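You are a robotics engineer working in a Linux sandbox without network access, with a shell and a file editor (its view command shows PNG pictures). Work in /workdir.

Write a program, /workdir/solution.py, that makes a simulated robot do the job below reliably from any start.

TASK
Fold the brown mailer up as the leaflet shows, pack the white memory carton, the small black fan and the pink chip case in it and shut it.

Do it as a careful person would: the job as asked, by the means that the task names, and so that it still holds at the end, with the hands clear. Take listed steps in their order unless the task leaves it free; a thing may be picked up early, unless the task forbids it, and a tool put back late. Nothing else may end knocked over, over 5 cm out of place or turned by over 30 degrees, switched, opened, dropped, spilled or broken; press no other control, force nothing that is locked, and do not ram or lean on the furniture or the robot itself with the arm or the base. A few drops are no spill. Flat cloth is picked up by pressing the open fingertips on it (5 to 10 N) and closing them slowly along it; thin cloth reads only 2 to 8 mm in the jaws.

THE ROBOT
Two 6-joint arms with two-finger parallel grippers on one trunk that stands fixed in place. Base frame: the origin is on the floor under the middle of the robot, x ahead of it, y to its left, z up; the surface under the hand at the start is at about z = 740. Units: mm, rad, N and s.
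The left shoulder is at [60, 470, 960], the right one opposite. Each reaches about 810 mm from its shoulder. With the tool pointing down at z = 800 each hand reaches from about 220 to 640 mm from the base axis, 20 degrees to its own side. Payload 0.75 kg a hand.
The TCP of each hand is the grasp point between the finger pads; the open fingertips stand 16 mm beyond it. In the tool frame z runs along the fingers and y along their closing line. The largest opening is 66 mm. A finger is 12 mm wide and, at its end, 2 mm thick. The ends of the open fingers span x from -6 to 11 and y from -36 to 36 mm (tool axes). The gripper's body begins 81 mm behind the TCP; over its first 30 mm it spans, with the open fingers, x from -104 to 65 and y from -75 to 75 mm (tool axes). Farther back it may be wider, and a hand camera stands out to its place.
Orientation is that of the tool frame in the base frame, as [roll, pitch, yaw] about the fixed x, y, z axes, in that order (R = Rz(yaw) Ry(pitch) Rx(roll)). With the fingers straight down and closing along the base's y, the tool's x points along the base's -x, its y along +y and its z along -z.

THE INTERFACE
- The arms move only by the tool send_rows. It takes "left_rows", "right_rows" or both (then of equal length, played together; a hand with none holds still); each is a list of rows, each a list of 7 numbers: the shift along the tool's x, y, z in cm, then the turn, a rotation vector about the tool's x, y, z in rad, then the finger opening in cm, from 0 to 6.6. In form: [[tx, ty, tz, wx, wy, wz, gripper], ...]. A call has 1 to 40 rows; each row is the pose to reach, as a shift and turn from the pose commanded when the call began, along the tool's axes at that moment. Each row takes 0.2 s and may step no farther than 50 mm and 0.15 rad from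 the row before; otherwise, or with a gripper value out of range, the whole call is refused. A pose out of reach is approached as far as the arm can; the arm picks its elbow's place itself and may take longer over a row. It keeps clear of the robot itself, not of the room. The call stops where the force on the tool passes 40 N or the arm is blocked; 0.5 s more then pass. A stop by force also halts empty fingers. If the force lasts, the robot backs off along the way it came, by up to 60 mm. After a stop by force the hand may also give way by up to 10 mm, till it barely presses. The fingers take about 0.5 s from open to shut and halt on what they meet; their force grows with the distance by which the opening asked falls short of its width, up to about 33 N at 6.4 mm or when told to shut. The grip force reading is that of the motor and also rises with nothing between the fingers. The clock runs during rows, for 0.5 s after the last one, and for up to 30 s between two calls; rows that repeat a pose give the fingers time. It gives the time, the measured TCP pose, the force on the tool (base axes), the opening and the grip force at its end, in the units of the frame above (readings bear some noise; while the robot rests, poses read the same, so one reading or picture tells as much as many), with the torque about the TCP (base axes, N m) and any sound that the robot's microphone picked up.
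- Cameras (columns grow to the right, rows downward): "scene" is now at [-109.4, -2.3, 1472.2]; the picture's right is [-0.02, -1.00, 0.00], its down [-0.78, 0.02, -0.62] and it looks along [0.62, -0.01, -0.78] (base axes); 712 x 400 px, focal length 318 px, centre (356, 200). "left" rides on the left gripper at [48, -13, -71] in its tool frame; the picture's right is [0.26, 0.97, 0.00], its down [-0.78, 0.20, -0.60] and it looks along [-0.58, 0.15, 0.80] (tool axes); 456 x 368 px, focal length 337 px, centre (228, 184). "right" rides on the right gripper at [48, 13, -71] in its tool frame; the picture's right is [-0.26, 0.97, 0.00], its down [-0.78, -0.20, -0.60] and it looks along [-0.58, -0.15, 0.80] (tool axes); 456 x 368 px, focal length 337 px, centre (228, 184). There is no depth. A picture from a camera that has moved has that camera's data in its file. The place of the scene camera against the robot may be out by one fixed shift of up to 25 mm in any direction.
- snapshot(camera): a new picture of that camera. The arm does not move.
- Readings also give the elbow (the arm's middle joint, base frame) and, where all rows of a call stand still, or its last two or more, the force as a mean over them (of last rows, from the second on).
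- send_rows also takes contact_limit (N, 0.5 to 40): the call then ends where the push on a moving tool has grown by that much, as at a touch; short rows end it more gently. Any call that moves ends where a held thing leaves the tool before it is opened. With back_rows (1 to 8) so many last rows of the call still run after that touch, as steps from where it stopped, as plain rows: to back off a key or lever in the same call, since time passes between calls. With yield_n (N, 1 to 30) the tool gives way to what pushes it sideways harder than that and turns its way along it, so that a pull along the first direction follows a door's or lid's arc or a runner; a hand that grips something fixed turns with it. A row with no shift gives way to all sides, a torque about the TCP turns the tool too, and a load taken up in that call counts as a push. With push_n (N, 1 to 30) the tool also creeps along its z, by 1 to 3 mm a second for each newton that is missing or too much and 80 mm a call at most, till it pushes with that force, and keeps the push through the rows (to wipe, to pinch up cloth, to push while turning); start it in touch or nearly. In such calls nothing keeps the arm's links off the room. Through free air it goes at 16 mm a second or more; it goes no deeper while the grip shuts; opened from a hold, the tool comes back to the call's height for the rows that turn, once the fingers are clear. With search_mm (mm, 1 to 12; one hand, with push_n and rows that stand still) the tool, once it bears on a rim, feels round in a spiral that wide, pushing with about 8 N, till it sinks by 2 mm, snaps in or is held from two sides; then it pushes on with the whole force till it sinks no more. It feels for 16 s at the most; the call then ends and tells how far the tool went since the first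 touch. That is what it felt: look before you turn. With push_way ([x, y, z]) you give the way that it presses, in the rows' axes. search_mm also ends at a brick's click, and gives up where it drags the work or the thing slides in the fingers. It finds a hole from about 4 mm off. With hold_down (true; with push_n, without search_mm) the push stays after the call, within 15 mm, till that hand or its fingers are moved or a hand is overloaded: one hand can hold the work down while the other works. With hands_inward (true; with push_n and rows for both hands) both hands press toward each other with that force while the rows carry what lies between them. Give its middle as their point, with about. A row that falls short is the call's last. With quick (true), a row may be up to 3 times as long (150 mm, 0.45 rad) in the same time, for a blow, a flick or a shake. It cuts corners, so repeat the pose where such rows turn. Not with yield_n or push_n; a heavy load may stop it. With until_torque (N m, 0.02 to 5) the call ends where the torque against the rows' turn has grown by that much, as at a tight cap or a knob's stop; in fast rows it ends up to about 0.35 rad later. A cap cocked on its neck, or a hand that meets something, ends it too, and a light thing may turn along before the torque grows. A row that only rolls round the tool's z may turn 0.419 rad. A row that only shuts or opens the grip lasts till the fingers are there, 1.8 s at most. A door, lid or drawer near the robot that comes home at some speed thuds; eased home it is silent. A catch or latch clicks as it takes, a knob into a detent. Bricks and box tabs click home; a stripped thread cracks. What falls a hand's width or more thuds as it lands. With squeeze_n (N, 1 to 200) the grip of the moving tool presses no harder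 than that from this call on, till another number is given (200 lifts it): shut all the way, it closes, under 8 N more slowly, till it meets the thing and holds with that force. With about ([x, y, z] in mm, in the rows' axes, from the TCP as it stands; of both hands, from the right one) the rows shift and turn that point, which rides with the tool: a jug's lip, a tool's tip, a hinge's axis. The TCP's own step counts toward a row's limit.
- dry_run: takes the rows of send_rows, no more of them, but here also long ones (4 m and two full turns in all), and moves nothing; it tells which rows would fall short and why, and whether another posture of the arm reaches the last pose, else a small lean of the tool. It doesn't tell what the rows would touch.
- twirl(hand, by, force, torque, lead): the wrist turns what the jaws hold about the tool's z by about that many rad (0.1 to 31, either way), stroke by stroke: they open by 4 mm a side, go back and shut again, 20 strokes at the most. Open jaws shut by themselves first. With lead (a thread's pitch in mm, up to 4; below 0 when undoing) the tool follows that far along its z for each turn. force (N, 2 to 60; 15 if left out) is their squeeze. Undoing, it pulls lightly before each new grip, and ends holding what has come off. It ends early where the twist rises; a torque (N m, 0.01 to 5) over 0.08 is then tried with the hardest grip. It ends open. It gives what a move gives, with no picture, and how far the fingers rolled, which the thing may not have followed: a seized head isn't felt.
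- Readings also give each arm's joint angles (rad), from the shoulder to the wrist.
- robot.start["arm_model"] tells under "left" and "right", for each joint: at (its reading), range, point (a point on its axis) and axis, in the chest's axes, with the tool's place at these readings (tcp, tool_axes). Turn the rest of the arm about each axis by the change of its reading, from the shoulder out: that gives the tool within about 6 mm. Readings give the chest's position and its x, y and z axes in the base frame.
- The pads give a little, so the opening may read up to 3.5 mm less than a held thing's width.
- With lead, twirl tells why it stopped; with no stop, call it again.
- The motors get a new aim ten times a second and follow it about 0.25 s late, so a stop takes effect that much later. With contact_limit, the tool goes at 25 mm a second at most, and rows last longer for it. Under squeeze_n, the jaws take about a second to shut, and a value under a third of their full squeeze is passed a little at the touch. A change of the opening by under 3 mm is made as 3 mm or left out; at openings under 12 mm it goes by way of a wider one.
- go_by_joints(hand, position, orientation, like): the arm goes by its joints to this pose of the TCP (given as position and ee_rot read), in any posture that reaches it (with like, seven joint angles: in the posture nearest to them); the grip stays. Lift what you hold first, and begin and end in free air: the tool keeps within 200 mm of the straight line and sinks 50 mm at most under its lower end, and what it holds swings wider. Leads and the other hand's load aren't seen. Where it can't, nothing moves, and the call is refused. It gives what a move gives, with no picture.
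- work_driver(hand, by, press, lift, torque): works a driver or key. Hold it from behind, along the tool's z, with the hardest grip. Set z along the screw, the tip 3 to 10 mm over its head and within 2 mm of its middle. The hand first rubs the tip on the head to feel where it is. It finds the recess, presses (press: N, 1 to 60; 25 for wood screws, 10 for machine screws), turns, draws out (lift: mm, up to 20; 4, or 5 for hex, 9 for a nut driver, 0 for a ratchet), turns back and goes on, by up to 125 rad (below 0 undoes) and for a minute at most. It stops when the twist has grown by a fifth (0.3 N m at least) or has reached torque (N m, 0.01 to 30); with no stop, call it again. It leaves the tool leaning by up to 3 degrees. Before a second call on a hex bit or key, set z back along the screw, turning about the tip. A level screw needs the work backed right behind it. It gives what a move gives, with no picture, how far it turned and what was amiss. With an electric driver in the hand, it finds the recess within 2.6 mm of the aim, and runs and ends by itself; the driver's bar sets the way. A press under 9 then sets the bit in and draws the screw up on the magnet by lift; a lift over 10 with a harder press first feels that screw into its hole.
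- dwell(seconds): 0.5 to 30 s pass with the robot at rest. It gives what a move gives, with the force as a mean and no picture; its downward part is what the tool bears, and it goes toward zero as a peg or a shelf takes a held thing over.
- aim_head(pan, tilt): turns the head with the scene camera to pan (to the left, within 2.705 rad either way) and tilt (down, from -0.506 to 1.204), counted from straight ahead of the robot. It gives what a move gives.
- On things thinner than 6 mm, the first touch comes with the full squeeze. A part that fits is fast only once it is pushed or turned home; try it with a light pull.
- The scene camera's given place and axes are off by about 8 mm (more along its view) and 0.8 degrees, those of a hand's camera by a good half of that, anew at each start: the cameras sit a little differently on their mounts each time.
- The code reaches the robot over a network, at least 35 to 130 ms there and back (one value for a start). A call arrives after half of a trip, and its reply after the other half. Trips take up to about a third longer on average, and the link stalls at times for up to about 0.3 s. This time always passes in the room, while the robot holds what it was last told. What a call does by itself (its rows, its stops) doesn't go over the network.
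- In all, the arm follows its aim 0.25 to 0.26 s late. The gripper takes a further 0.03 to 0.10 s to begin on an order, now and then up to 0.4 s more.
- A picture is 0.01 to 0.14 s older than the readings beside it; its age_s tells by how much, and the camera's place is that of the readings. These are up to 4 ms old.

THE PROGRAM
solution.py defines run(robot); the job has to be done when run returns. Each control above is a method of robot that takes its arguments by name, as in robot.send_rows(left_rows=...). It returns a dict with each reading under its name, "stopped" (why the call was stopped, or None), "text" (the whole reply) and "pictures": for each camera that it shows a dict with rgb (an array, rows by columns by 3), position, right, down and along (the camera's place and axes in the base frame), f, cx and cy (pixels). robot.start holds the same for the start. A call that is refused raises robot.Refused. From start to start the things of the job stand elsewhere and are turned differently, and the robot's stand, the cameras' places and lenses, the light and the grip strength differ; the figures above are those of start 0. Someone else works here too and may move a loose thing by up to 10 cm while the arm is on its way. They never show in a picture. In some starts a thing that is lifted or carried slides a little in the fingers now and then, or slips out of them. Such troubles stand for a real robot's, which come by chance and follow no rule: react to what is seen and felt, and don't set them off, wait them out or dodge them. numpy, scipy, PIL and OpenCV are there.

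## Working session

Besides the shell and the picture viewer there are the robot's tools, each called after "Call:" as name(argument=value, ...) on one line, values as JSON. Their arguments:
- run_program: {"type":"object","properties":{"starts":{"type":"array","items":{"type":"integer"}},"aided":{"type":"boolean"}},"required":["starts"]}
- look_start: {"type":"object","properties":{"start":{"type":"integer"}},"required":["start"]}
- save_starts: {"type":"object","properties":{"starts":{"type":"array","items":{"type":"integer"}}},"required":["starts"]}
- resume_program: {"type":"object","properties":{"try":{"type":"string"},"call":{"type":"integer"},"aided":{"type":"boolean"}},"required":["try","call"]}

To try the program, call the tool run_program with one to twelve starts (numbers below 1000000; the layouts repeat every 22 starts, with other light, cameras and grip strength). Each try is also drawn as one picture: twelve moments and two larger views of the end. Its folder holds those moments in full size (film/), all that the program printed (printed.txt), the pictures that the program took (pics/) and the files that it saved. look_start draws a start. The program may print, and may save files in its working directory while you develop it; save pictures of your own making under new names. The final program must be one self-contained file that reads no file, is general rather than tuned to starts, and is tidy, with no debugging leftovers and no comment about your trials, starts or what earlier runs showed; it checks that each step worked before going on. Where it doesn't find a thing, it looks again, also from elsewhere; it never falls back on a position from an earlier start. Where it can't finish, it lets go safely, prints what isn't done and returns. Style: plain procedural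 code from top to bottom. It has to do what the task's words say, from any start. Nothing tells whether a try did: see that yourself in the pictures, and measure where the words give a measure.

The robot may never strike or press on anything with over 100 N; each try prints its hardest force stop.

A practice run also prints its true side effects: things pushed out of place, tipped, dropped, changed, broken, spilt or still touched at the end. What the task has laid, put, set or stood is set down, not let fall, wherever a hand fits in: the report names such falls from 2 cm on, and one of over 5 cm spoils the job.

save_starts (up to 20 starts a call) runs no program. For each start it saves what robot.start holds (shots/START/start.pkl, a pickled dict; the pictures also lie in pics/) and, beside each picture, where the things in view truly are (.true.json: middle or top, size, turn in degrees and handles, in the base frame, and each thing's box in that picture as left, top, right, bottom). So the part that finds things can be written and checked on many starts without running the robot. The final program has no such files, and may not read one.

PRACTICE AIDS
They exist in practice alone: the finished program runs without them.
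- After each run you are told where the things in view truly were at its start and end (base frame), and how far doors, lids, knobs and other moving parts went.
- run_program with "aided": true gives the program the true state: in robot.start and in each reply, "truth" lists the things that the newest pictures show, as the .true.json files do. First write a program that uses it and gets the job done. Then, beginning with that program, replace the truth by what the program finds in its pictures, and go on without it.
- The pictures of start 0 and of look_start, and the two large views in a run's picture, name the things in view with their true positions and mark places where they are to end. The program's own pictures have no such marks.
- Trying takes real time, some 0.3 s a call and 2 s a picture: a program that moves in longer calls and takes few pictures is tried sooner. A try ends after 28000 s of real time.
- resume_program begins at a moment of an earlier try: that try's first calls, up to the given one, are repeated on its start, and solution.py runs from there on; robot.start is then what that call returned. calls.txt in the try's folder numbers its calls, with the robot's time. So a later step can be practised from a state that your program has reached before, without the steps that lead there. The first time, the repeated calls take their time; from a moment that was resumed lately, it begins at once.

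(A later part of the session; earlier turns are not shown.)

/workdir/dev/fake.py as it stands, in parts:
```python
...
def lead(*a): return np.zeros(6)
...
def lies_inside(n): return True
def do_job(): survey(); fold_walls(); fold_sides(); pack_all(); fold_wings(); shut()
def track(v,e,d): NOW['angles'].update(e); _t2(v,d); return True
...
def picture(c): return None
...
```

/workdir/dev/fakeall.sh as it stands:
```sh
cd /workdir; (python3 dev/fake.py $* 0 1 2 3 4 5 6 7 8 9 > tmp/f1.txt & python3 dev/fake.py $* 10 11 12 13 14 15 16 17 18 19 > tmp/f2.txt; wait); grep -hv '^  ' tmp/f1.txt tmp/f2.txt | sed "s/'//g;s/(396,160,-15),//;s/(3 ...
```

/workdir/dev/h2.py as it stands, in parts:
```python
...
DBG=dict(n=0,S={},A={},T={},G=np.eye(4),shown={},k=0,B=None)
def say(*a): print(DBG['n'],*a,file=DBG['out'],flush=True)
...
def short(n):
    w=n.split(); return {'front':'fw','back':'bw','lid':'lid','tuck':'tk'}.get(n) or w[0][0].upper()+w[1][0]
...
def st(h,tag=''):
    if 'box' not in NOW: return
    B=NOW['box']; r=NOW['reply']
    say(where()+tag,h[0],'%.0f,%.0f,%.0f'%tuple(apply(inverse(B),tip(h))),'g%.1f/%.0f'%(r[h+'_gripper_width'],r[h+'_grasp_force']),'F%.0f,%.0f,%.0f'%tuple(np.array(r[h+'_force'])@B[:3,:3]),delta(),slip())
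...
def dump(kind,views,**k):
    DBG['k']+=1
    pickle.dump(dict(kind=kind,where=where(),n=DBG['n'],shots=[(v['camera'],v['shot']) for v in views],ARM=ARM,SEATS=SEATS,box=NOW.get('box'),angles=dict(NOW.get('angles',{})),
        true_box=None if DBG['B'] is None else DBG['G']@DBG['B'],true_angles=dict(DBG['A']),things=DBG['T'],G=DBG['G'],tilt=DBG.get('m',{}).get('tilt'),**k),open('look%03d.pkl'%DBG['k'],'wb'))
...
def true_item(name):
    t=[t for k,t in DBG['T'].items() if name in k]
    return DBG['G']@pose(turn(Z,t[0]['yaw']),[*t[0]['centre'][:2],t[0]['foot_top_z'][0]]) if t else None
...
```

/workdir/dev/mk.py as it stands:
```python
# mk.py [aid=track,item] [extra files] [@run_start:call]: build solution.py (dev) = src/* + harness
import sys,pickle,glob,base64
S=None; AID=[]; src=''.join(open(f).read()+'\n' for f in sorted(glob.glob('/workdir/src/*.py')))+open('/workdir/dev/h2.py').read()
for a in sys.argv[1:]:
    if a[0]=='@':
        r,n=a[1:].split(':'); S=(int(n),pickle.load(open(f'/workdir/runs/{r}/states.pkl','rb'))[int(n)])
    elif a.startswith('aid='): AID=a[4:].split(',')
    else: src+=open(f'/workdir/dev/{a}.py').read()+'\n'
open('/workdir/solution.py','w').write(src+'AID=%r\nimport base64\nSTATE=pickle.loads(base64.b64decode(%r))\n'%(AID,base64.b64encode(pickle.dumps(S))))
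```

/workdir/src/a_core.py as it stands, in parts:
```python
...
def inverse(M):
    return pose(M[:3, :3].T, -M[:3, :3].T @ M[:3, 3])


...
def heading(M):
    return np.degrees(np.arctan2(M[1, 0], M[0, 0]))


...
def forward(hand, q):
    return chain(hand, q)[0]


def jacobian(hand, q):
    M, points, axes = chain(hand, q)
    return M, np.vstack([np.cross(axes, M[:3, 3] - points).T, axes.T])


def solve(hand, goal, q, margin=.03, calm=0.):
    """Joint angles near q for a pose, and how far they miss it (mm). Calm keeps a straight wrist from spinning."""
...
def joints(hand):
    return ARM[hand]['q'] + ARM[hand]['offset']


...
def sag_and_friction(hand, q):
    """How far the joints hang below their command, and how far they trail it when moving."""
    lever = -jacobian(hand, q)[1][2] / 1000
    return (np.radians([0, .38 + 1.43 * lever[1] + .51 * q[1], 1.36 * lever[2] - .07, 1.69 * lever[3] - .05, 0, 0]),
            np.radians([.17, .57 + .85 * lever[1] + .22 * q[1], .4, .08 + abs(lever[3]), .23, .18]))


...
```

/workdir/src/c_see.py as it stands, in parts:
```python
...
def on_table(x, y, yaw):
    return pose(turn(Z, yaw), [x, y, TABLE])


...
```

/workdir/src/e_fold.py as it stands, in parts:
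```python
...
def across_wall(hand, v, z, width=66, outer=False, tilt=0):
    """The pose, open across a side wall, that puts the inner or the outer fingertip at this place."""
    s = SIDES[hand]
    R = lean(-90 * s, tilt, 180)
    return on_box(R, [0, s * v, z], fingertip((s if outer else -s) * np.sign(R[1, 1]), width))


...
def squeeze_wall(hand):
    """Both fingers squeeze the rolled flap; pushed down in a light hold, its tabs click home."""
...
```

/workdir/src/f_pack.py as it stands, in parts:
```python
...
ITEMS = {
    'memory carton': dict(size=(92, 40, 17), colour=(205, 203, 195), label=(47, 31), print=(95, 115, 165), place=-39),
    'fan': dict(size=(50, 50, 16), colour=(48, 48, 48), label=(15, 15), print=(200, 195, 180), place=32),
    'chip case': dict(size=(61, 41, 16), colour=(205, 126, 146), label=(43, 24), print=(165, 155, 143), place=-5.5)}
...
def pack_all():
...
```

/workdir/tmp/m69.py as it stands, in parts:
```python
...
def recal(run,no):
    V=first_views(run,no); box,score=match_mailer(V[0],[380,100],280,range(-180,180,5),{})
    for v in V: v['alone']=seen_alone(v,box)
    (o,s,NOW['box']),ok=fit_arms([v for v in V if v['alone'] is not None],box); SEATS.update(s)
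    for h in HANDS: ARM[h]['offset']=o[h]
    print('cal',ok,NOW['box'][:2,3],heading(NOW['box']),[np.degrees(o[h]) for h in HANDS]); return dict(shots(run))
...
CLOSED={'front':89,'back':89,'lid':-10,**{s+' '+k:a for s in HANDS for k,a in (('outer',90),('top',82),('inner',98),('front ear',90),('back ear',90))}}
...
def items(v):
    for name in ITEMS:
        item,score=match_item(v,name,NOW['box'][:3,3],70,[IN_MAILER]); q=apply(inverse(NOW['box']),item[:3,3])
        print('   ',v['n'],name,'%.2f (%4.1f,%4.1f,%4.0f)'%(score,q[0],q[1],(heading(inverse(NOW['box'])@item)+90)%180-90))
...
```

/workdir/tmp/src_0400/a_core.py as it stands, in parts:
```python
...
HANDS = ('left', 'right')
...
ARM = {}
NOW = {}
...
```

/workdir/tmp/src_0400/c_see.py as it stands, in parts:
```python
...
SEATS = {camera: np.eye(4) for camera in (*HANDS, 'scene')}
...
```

```bash
cd /workdir; cat > tmp/st66.py <<'E'
exec(open('tmp/m69.py').read())
S=recal('084_start66',66); G=NOW['box']@inverse(on_table(340,214,-22))
NOW['angles'].update({**CLOSED,'front':88,'back':88,'lid':-11,'left outer':49,'left top':1,'left inner':1}); NOW['box']=on_table(369.6,98.5,-4.9); NOW['edge']=240; NOW['clicks']=0
pickle.dump({272:pickle.dumps((ARM,{k:v for k,v in NOW.items() if k not in('robot','reply','room','blue')},SEATS,G))},open('runs/084_start66/states.pkl','wb'))
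E
python3 tmp/st66.py
cat > dev/r66.py <<'E'
def adopt():
    for h in HANDS:
        a=ARM[h]; a['aim']=joints(h); a['grip']=0; a['adrift']=True
        a['command']=forward(h,a['q']-sag_and_friction(h,a['q'])[0])
    a=ARM['left']; q=solve('left',across_wall('left',94,23,0),a['aim'])[0]
    a['way']=np.clip(np.linalg.solve(jacobian('left',q)[1],np.r_[Z,0,0,0])/np.radians(.03),-1,1); a['aim']=q
    a['command']=forward('left',q-a['offset']+lead('left',q,a['way'],np.zeros(3)))
    NOW['clicks']=0
    picture('left'); picture('right'); st('left'); st('right'); say('TRUE',{short(k):v for k,v in DBG['A'].items()})
def truth_of_items(tag):
    say(tag,*['%s %s %.0f'%(n[0],(inverse(DBG['G']@DBG['B'])@true_item(n))[:3,3],heading(inverse(DBG['G']@DBG['B'])@true_item(n))) for n in ITEMS if true_item(n) is not None])
def gather_items(_f=gather_items):
    truth_of_items('BEFORE'); _f(); truth_of_items('AFTER')
E
cat > dev/r66a.py <<'E'
def resume():
    adopt()
    for _ in range(2):
        squeeze_wall('left')
        if NOW['clicks']>=2: break
    else: return
    NOW['angles'].update({'left outer':90,'left top':82,'left inner':98})
    pack_all()
E
python3 dev/mk.py r66 r66a @084_start66:272; sed -i 's/^def do_job/def lock_wall(h,g,_l=lock_wall):\n    if "-c" in sys.argv: NOW["angles"].update({h+" outer":50,h+" top":62,h+" inner":56})\n    _l(h,g)\ndef do_job/' dev/fake.py; bash dev/fakeall.sh -c 2>&1 | grep -E "GIVEUP|Error|Trace|roll_side|squeeze|push_off|take_wall|gather|let_go_of_wall" | cut -c1-150; python3 dev/fake.py -f -c 3 | grep -E "roll_side|squeeze|push_off|take_wall|gather|let_go_of_wall"
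```

```text
cal True [342.1 212. ] -22.274510169960422 [array([-0.4,  0.1, -0.3,  1.8, -0.6,  0.7]), array([-1.2, -0.2,  0.8,  1.6,  0.1, -1.6])]
let_go_of_wall<pack_all<do_job left limit 20:  q4 q4 q4 q4 q4 q4 q4
roll_side<roll_side<lock_wall left limit 20:  q4 q4 q4 q4 q4 q4 q4
roll_side<roll_side<lock_wall right limit 20:  q6 q6 q6 q6 q6 q6 q6
set_grip<set_grip<let_go_of_wall left limit 20:  q4 q4 q4 q4 q4 q4 q4
set_grip<set_grip<squeeze_wall left limit 20:  q4 q4 q4 q4 q4 q4 q4
squeeze_wall<lock_wall<lock_wall left limit 20:  q4 q4 q4 q4 q4 q4 q4
    roll_side<roll_side<lock_wall right limit q6
    roll_side<roll_side<lock_wall right hand (11, 'hous', 'body')
    roll_side<roll_side<lock_wall left limit q4
    squeeze_wall<lock_wall<lock_wall left limit q4
    set_grip<set_grip<squeeze_wall left limit q4
    set_grip<set_grip<let_go_of_wall left limit q4
    let_go_of_wall<pack_all<do_job left limit q4
```

```bash
cd /workdir; ls; ls dev tmp | head -100; wc -l src/*.py
```

```text
cnt
dev
o
pics
runs
s
shots
solution.py
src
start0
tmp
dev:
cal.py
cal2.py
dbg.py
e1.py
e10.py
e11.py
e12.py
e13.py
e14.py
e15.py
e16.py
e17.py
e18.py
e19.py
e2.py
e20.py
e21.py
e22.py
e23.py
e24.py
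e25.py
e26.py
e27.py
e28.py
e29.py
e3.py
e4.py
e5.py
e6.py
e7.py
e8.py
e9.py
env.py
fake.py
fakeall.sh
fitlead.py
fitout.py
geo.py
h2.py
ident.py
ident2.py
lib0.py
lib1.py
looks.py
mk.py
mont.py
p1.py
p2.py
p3.py
r66.py
r66a.py
r_shut.py
rect.py
s0.py
show.py
stop1.py
tt.py
vis0.py

tmp:
a.png
b.png
be.py
be2.py
be3.py
c.py
cal.py
cal64.py
cast.py
cast2.py
e_final.py
e_fix.py
ed.py
edges.py
f1.txt
f2.txt
fit.pkl
fr.pkl
fr.py
fr2.py
fr3.py
fr4.py
fr5.py
g1.py
g10.py
g2.py
g3.py
g4.py
g5.py
g6.py
g7.py
g8.py
g9.py
gripper.png
ident.pkl
inside.py
k.py
l57.py
lay.py
  357 src/a_core.py
   49 src/b_mailer.py
  277 src/c_see.py
  172 src/d_look.py
  405 src/e_fold.py
  250 src/f_pack.py
  187 src/g_shut.py
 1697 total
```

```bash
cd /workdir; cat src/a_core.py src/b_mailer.py
```

```text
"""Fold the brown mailer, pack the carton, the fan and the chip case in it, and shut it."""
import re
from contextlib import suppress

import cv2
import numpy as np
from scipy.ndimage import gaussian_filter1d, map_coordinates
from scipy.optimize import least_squares
from scipy.spatial.transform import Rotation

HANDS = ('left', 'right')
SIDES = {'left': 1, 'right': -1}
TABLE = 740.
X, Y, Z = np.eye(3)
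DOWN = np.diag([-1., 1, -1])
TIP = np.array([3., 0, 16])
JOINTS = [0, 1, 3, 4, 5, 6]
STIFFNESS = np.array([125., 260, 230, 42, 60, 17])

ARM = {}
NOW = {}


class GiveUp(Exception):
    """A step cannot be done."""


def attempts(trouble, count=3):
    """Count the tries at a step, and give up when they are spent."""
    yield from range(count)
    raise GiveUp(trouble)


# ---------------------------------------------------------------- poses

def unit(v):
    return np.asarray(v, float) / np.linalg.norm(v)


def spin(vector):
    return cv2.Rodrigues(np.asarray(vector, float))[0]


def turn(axis, degrees):
    return spin(unit(axis) * np.radians(degrees))


def turn_vector(R):
    return Rotation.from_matrix(R).as_rotvec()


def pose(R, p):
    M = np.eye(4)
    M[:3, :3], M[:3, 3] = R, p
    return M


def inverse(M):
    return pose(M[:3, :3].T, -M[:3, :3].T @ M[:3, 3])


def apply(M, points):
    return np.asarray(points, float) @ M[:3, :3].T + M[:3, 3]


def squared_up(R):
    U, _, V = np.linalg.svd(R)
    return U @ V


def camera_pose(shot):
    return pose(squared_up(np.array([shot['right'], shot['down'], shot['along']]).T), shot['position'])


def heading(M):
    return np.degrees(np.arctan2(M[1, 0], M[0, 0]))


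def lean(azimuth, tilt, yaw):
    """Fingers down and closing along the y axis turned by yaw, then tilted to point toward the azimuth."""
    return turn(turn(Z, azimuth)[:, 1], -tilt) @ turn(Z, yaw) @ DOWN


def at(R, p, point=TIP):
    """The tool pose that puts a point of the tool at p."""
    return pose(R, np.asarray(p, float) - R @ np.asarray(point, float))


# ---------------------------------------------------------------- kinematics

def chain(hand, q):
    arm, A, points, axes = ARM[hand], np.eye(4), [], []
    for point, axis, angle in zip(arm['points'], arm['axes'], q - arm['zero']):
        points.append(A[:3, :3] @ point + A[:3, 3])
        axes.append(A[:3, :3] @ axis)
        R = spin(axis * angle)
        A = A @ pose(R, point - R @ point)
    return A @ arm['tool'], np.array(points), np.array(axes)


def forward(hand, q):
    return chain(hand, q)[0]


def jacobian(hand, q):
    M, points, axes = chain(hand, q)
    return M, np.vstack([np.cross(axes, M[:3, 3] - points).T, axes.T])


def solve(hand, goal, q, margin=.03, calm=0.):
    """Joint angles near q for a pose, and how far they miss it (mm). Calm keeps a straight wrist from spinning."""
    low, high = ARM[hand]['range'].T
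    start, stay = q, np.array([0, 0, 0, calm, 0, calm]) ** 2
    for _ in range(40):
        M, J = jacobian(hand, q)
        J[3:] *= 50
        error = np.r_[goal[:3, 3] - M[:3, 3], 50 * turn_vector(goal[:3, :3] @ M[:3, :3].T)]
        stiff, pull = J.T @ J + np.diag(stay + 4), J.T @ error + stay * (start - q)
        step = np.linalg.solve(stiff, pull)
        stuck = np.where(step < 0, q <= low + margin, q >= high - margin)
        if stuck.any():
            step = np.linalg.solve(stiff + np.diag(1e12 * stuck), pull)
        if np.abs(step).max() < 3e-5:
            break
        q = np.clip(q + step * min(1, .3 / np.abs(step).max()), low + margin, high - margin)
    return q, np.linalg.norm(error)


def joints(hand):
    return ARM[hand]['q'] + ARM[hand]['offset']


def tool(hand):
    return forward(hand, joints(hand))


def aimed(hand):
    return forward(hand, ARM[hand]['aim'])


def tip(hand, point=TIP):
    return apply(tool(hand), point)


# ---------------------------------------------------------------- moving

def take_readings(reply):
    NOW.update(reply=reply, clicks=NOW.get('clicks', 0) + reply.get('text', '').count('click'))
    for hand in HANDS:
        arm = ARM[hand]
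        arm['read'] = pose(Rotation.from_euler('xyz', reply[hand + '_ee_rot']).as_matrix(), reply[hand + '_position'])
        arm['q'] = solve(hand, arm['read'], np.array(reply[hand + '_joint angles'])[JOINTS], -.1)[0]
        arm['width'] = reply[hand + '_gripper_width']
        if reply.get('stopped'):
            # A stop leaves both arms commanded to rest where they are.
            arm.update(command=forward(hand, arm['q'] - .8 * sag_and_friction(hand, arm['q'])[0]), adrift=True)


def connect(robot, start):
    NOW.update(robot=robot, angles=dict.fromkeys(CREASES, 0.))
    for hand in HANDS:
        model = start['arm_model'][hand]
        chest = np.array(start['chest position']).round(-1)
        ARM[hand] = dict(
            zero=np.array(model['at'])[JOINTS], range=np.array(model['range'])[JOINTS],
            points=np.array(model['point'])[JOINTS] + chest, axes=[unit(model['axis'][j]) for j in JOINTS],
            tool=pose(squared_up(np.array(model['tool_axes']).T), np.array(model['tcp']) + chest),
            offset=np.zeros(6), bias=np.zeros(6), way=np.zeros(6), grip=66., adrift=True)
    take_readings(start)
    for hand, arm in ARM.items():
        arm.update(command=arm['read'], aim=arm['q'], mount=inverse(arm['read']) @ camera_pose(start['pictures'][hand]))


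def sag_and_friction(hand, q):
    """How far the joints hang below their command, and how far they trail it when moving."""
    lever = -jacobian(hand, q)[1][2] / 1000
    return (np.radians([0, .38 + 1.43 * lever[1] + .51 * q[1], 1.36 * lever[2] - .07, 1.69 * lever[3] - .05, 0, 0]),
            np.radians([.17, .57 + .85 * lever[1] + .22 * q[1], .4, .08 + abs(lever[3]), .23, .18]))


def lead(hand, q, way, push):
    """How far the command must lead the joints against their sag, their friction and a force at the fingertips."""
    sag, friction = sag_and_friction(hand, q)
    M, J = jacobian(hand, q)
    torque = J.T @ np.r_[push, np.cross(M[:3, :3] @ TIP, push)] / 1000
    return friction * way - sag + ARM[hand]['bias'] + torque / STIFFNESS


def between(A, B, share):
    R = A[:3, :3] @ spin(turn_vector(A[:3, :3].T @ B[:3, :3]) * share)
    return at(R, apply(A, TIP) * (1 - share) + apply(B, TIP) * share)


def steps_between(A, B, step):
    far = np.linalg.norm(apply(A, TIP) - apply(B, TIP)) / step
    return int(max(far, np.linalg.norm(turn_vector(A[:3, :3].T @ B[:3, :3])) / min(.135, step / 120))) + 1


def send(commands, resumes=2, **options):
    """Play lists of commanded poses, 40 rows at a time; False if the robot stopped early."""
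    for first in range(0, max(map(len, commands.values())), 40):
        rows = {}
        for hand, poses in commands.items():
            back = inverse(ARM[hand]['command'])
            rows[hand + '_rows'] = [
                [*map(float, (back @ M)[:3, 3] / 10), *map(float, turn_vector((back @ M)[:3, :3])),
                 float(ARM[hand]['grip'] / 10)] for M in poses[first:first + 40]]
        reply = NOW['robot'].send_rows(**rows, **options)
        for hand, poses in commands.items():
            ARM[hand]['command'] = poses[first:first + 40][-1]
            ARM[hand]['adrift'] |= 'short by' in reply['text']
        take_readings(reply)
        if reply['stopped']:
            row = re.search(r'row (\d+).*left the tool', reply['stopped'])
            if row and resumes and all(ARM[hand]['grip'] for hand in commands):
                # Open fingers hold nothing: they only lost touch with the card.
                rest = {hand: poses[first + int(row[1]):] or poses[-1:] for hand, poses in commands.items()}
                return send(in_small_steps(rest, 15), resumes - 1, **options)
            for hand in commands:
                ARM[hand]['aim'] = joints(hand)
            return False
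    return True


def anchor(hand):
    """Rows count from the robot's own commanded pose: make it the one kept here. Needs free air."""
    arm = ARM[hand]
    with suppress(NOW['robot'].Refused):
        reply = NOW['robot'].go_by_joints(
            hand=hand, position=arm['command'][:3, 3].tolist(), like=list(NOW['reply'][hand + '_joint angles']),
            orientation=Rotation.from_matrix(arm['command'][:3, :3]).as_euler('xyz').tolist())
        arm['adrift'] = False
        take_readings(reply)


def in_small_steps(commands, step=45.):
    """Put rows between commanded poses that lie too far apart for one row."""
    hands = list(commands)
    result = {hand: [] for hand in hands}
    last = {hand: ARM[hand]['command'] for hand in hands}
    for row in zip(*commands.values()):
        count = 1 + int(max(max(np.linalg.norm(M[:3, 3] - last[hand][:3, 3]) / step,
                                np.linalg.norm(turn_vector(M[:3, :3] @ last[hand][:3, :3].T)) / .14)
                            for hand, M in zip(hands, row)))
        for hand, M in zip(hands, row):
            result[hand] += [between(last[hand], M, (i + 1) / count) for i in range(count)]
            last[hand] = M
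    return result


def travel(paths, step=25., push=None, rest=1, **options):
    """Lead the true tools of one or both hands through equally many poses, on from their last aims."""
    poses = {hand: [aimed(hand)] for hand in paths}
    for goals in zip(*paths.values()):
        count = max(steps_between(poses[hand][-1], goal, step) for hand, goal in zip(paths, goals))
        for hand, goal in zip(paths, goals):
            poses[hand] += [between(poses[hand][-1], goal, (i + 1) / count) for i in range(count)]
    commands = {}
    for hand in paths:
        arm, commands[hand] = ARM[hand], []
        q = arm['aim']
        force = np.asarray((push or {}).get(hand, np.zeros(3)), float)
        for goal in poses[hand][1:]:
            last, (q, miss) = q, solve(hand, goal, q, calm=6)
            if miss > 12:
                raise GiveUp('a place is out of reach of the %s hand' % hand)
            arm['way'] = np.clip(arm['way'] + (q - last) / np.radians(.12), -1, 1)
            commands[hand].append(forward(hand, q - arm['offset'] + lead(hand, q, arm['way'], force)))
        commands[hand] += commands[hand][-1:] * rest
        arm['aim'] = q
    return send(in_small_steps(commands, min(45., 1.6 * step)), **options)


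def move(hand, path, grip=None, push=None, **options):
    if grip is not None:
        ARM[hand]['grip'] = grip
    return travel({hand: path if isinstance(path, list) else [path]},
                  push=None if push is None else {hand: push}, **options)


def place(hand, path, tolerance=1., tries=4, **options):
    """Move through free air and correct until the fingertips are at the last pose."""
    goal = path[-1] if isinstance(path, list) else path
    move(hand, path, **options)
    for _ in range(tries):
        if np.linalg.norm(tip(hand) - apply(goal, TIP)) < tolerance:
            break
        arm = ARM[hand]
        arm['bias'] = np.clip(arm['bias'] + .5 * (arm['aim'] - joints(hand)), -.015, .015)
        arm['aim'] = joints(hand)
        move(hand, goal, rest=0)
    return np.linalg.norm(tip(hand) - apply(goal, TIP))


def posture_for(hand, path):
    """The joint angles at the first pose from which the arm follows the whole path best, and its miss (mm)."""
    low, high = ARM[hand]['range'].T
    poses = [between(A, B, share) for A, B in zip(path, path[1:]) for share in np.linspace(0, 1, steps_between(A, B, 30) + 1)[1:]]
    seeds = [solve(hand, path[0], np.r_[.8, .5, 1.4, 0, 1.2, roll])[0] for roll in (-2.2, -.7, .7, 2.2)]
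    seeds += [q * [1, 1, 1, 1, -1, 1] - np.pi * np.sign(q) * [0, 0, 0, 1, 0, 1] for q in seeds]
    found = []
    for seed in seeds:
        first, miss = solve(hand, path[0], seed)
        if any(np.abs(first - other).max() < .05 for _, _, other in found):
            continue
        q, room = first, min(1, *(first - low), *(high - first))
        for goal in poses:
            q, error = solve(hand, goal, q, calm=6)
            miss, room = max(miss, error), min(room, *(q - low), *(high - q))
        miss += 50 * max(0, .12 - room)
        found.append((max(miss, 2) / 2 - room + min(.6, max(0, -1.5 * first[4])), miss, first))
    _, miss, first = min(found, key=lambda entry: entry[0])
    return first, miss


def swing(hand, goal, ahead=(), grip=None, **options):
    """Go by the joints through free air, into the posture that suits the poses ahead."""
    arm = ARM[hand]
    q, miss = posture_for(hand, [goal, *ahead])
    if miss > 12:
        raise GiveUp('a place is out of reach of the %s hand' % hand)
    if np.abs(q - arm['aim']).max() < .03 and grip in (None, arm['grip']):
        return
    arm['bias'] = np.zeros(6)
    count = int(np.abs((q - arm['aim']) / [.07, .07, .09, .12, .12, .12]).max()) + 1
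    path = [forward(hand, arm['aim'] + (q - arm['aim']) * (i + 1) / count) for i in range(count)]
    if move(hand, path, grip, step=40, **options) and (arm['adrift'] or np.linalg.norm(tip(hand) - apply(path[-1], TIP)) > 10):
        anchor(hand)


def set_grip(hand, width, rest=1, **options):
    ARM[hand]['grip'] = width
    return send({hand: [ARM[hand]['command']] * rest}, **options)


def wait(seconds):
    take_readings(NOW['robot'].dwell(seconds=seconds))


def raised(M, height):
    return pose(np.eye(3), height * Z) @ M


def lift(hand, height, **options):
    return move(hand, raised(aimed(hand), height), **options)


def backed(M, distance):
    """A tool pose drawn back along the fingers."""
    return M @ pose(np.eye(3), -Z * distance)


def unload(hand):
    """Take the push off a fingertip that rests on something, so that it is about to rise."""
    arm, q = ARM[hand], joints(hand)
    arm['way'] = np.clip(np.linalg.solve(jacobian(hand, q)[1], np.r_[Z, 0, 0, 0]) / np.radians(.03), -1, 1)
    send(in_small_steps({hand: [forward(hand, arm['q'] + lead(hand, q, arm['way'], np.zeros(3)))]}))

# ---------------------------------------------------------------- the mailer
# Its frame: origin under the middle of the base, u (x) toward the lid, v (y) to the left.

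CARD = 2.6


def mirrored(half):
    return half + [(u, -v) for u, v in half[::-1]]


def mailer_panels():
    """For each panel: its parent, a point and the axis of its crease, and its outline in the flat blank."""
    panels = {
        'base': (None, (0, 0), X, mirrored([(-59, 98.2), (59, 98.2)])),
        'front': ('base', (-59, 0), Y, mirrored(
            [(-111.5, 3), (-114.5, 7.5), (-122, 10.5), (-122, 95.5), (-59, 95.5)])),
        'back': ('base', (59, 0), -Y, mirrored([(59, 95.5), (121.9, 95.5)])),
        'lid': ('back', (121.9, 0), -Y, mirrored([(121.9, 87.6), (236.1, 87.6)])),
        'tuck': ('lid', (236.1, 0), -Y, mirrored(
            [(236.1, 82.5), (273, 82.5), (283, 79.7), (290.7, 72.3), (293.7, 61.5)]))}
    ear = [(62.3, 95.5), (62.3, 149.8), (104, 149.8), (119, 123), (119, 95.5)]
    sides = {
        'front ear': ('front', 95, [(-u, v) for u, v in ear[::-1]]),
        'back ear': ('back', 95, ear),
        'wing': ('lid', 87.3, [(124.8, 87.6), (129.2, 104.6), (144.8, 122.7), (172.4, 141), (211.3, 141), (229.5, 87.6)]),
        'outer': ('base', 98.25, [(-60.5, 98.2), (-60.5, 161.4), (60.5, 161.4), (60.5, 98.2)]),
        'top': ('outer', 161.4, [(-56.5, 161.4), (-56.5, 168.1), (56.5, 168.1), (56.5, 161.4)]),
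        'inner': ('top', 168.1, [(-56.5, 168.1), (-53.2, 229.2), (-42, 229.2), (-40, 231.6), (-22, 231.6), (-20, 229.2),
                                 (20, 229.2), (22, 231.6), (40, 231.6), (42, 229.2), (53.2, 229.2), (56.5, 168.1)])}
    for side, sign in SIDES.items():
        for name, (parent, v, outline) in sides.items():
            panels[side + ' ' + name] = (parent if parent in panels else side + ' ' + parent, (0, sign * v), sign * X,
                                         [(a, sign * b) for a, b in outline[::sign]])
    return panels


PANELS = mailer_panels()
CREASES = list(PANELS)[1:]
OUTLINES = {name: np.c_[outline, np.full(len(outline), CARD / 2)] for name, (_, _, _, outline) in PANELS.items()}


def folded(angles):
    """Where each panel lies in the mailer's frame when its creases stand at these angles."""
    frames = {}
    for name, (parent, point, axis, _) in PANELS.items():
        point, R = np.r_[point, CARD / 2], spin(axis * np.radians(angles.get(name, 0.)))
        frames[name] = frames.get(parent, np.eye(4)) @ pose(R, point - R @ point)
    return frames
```

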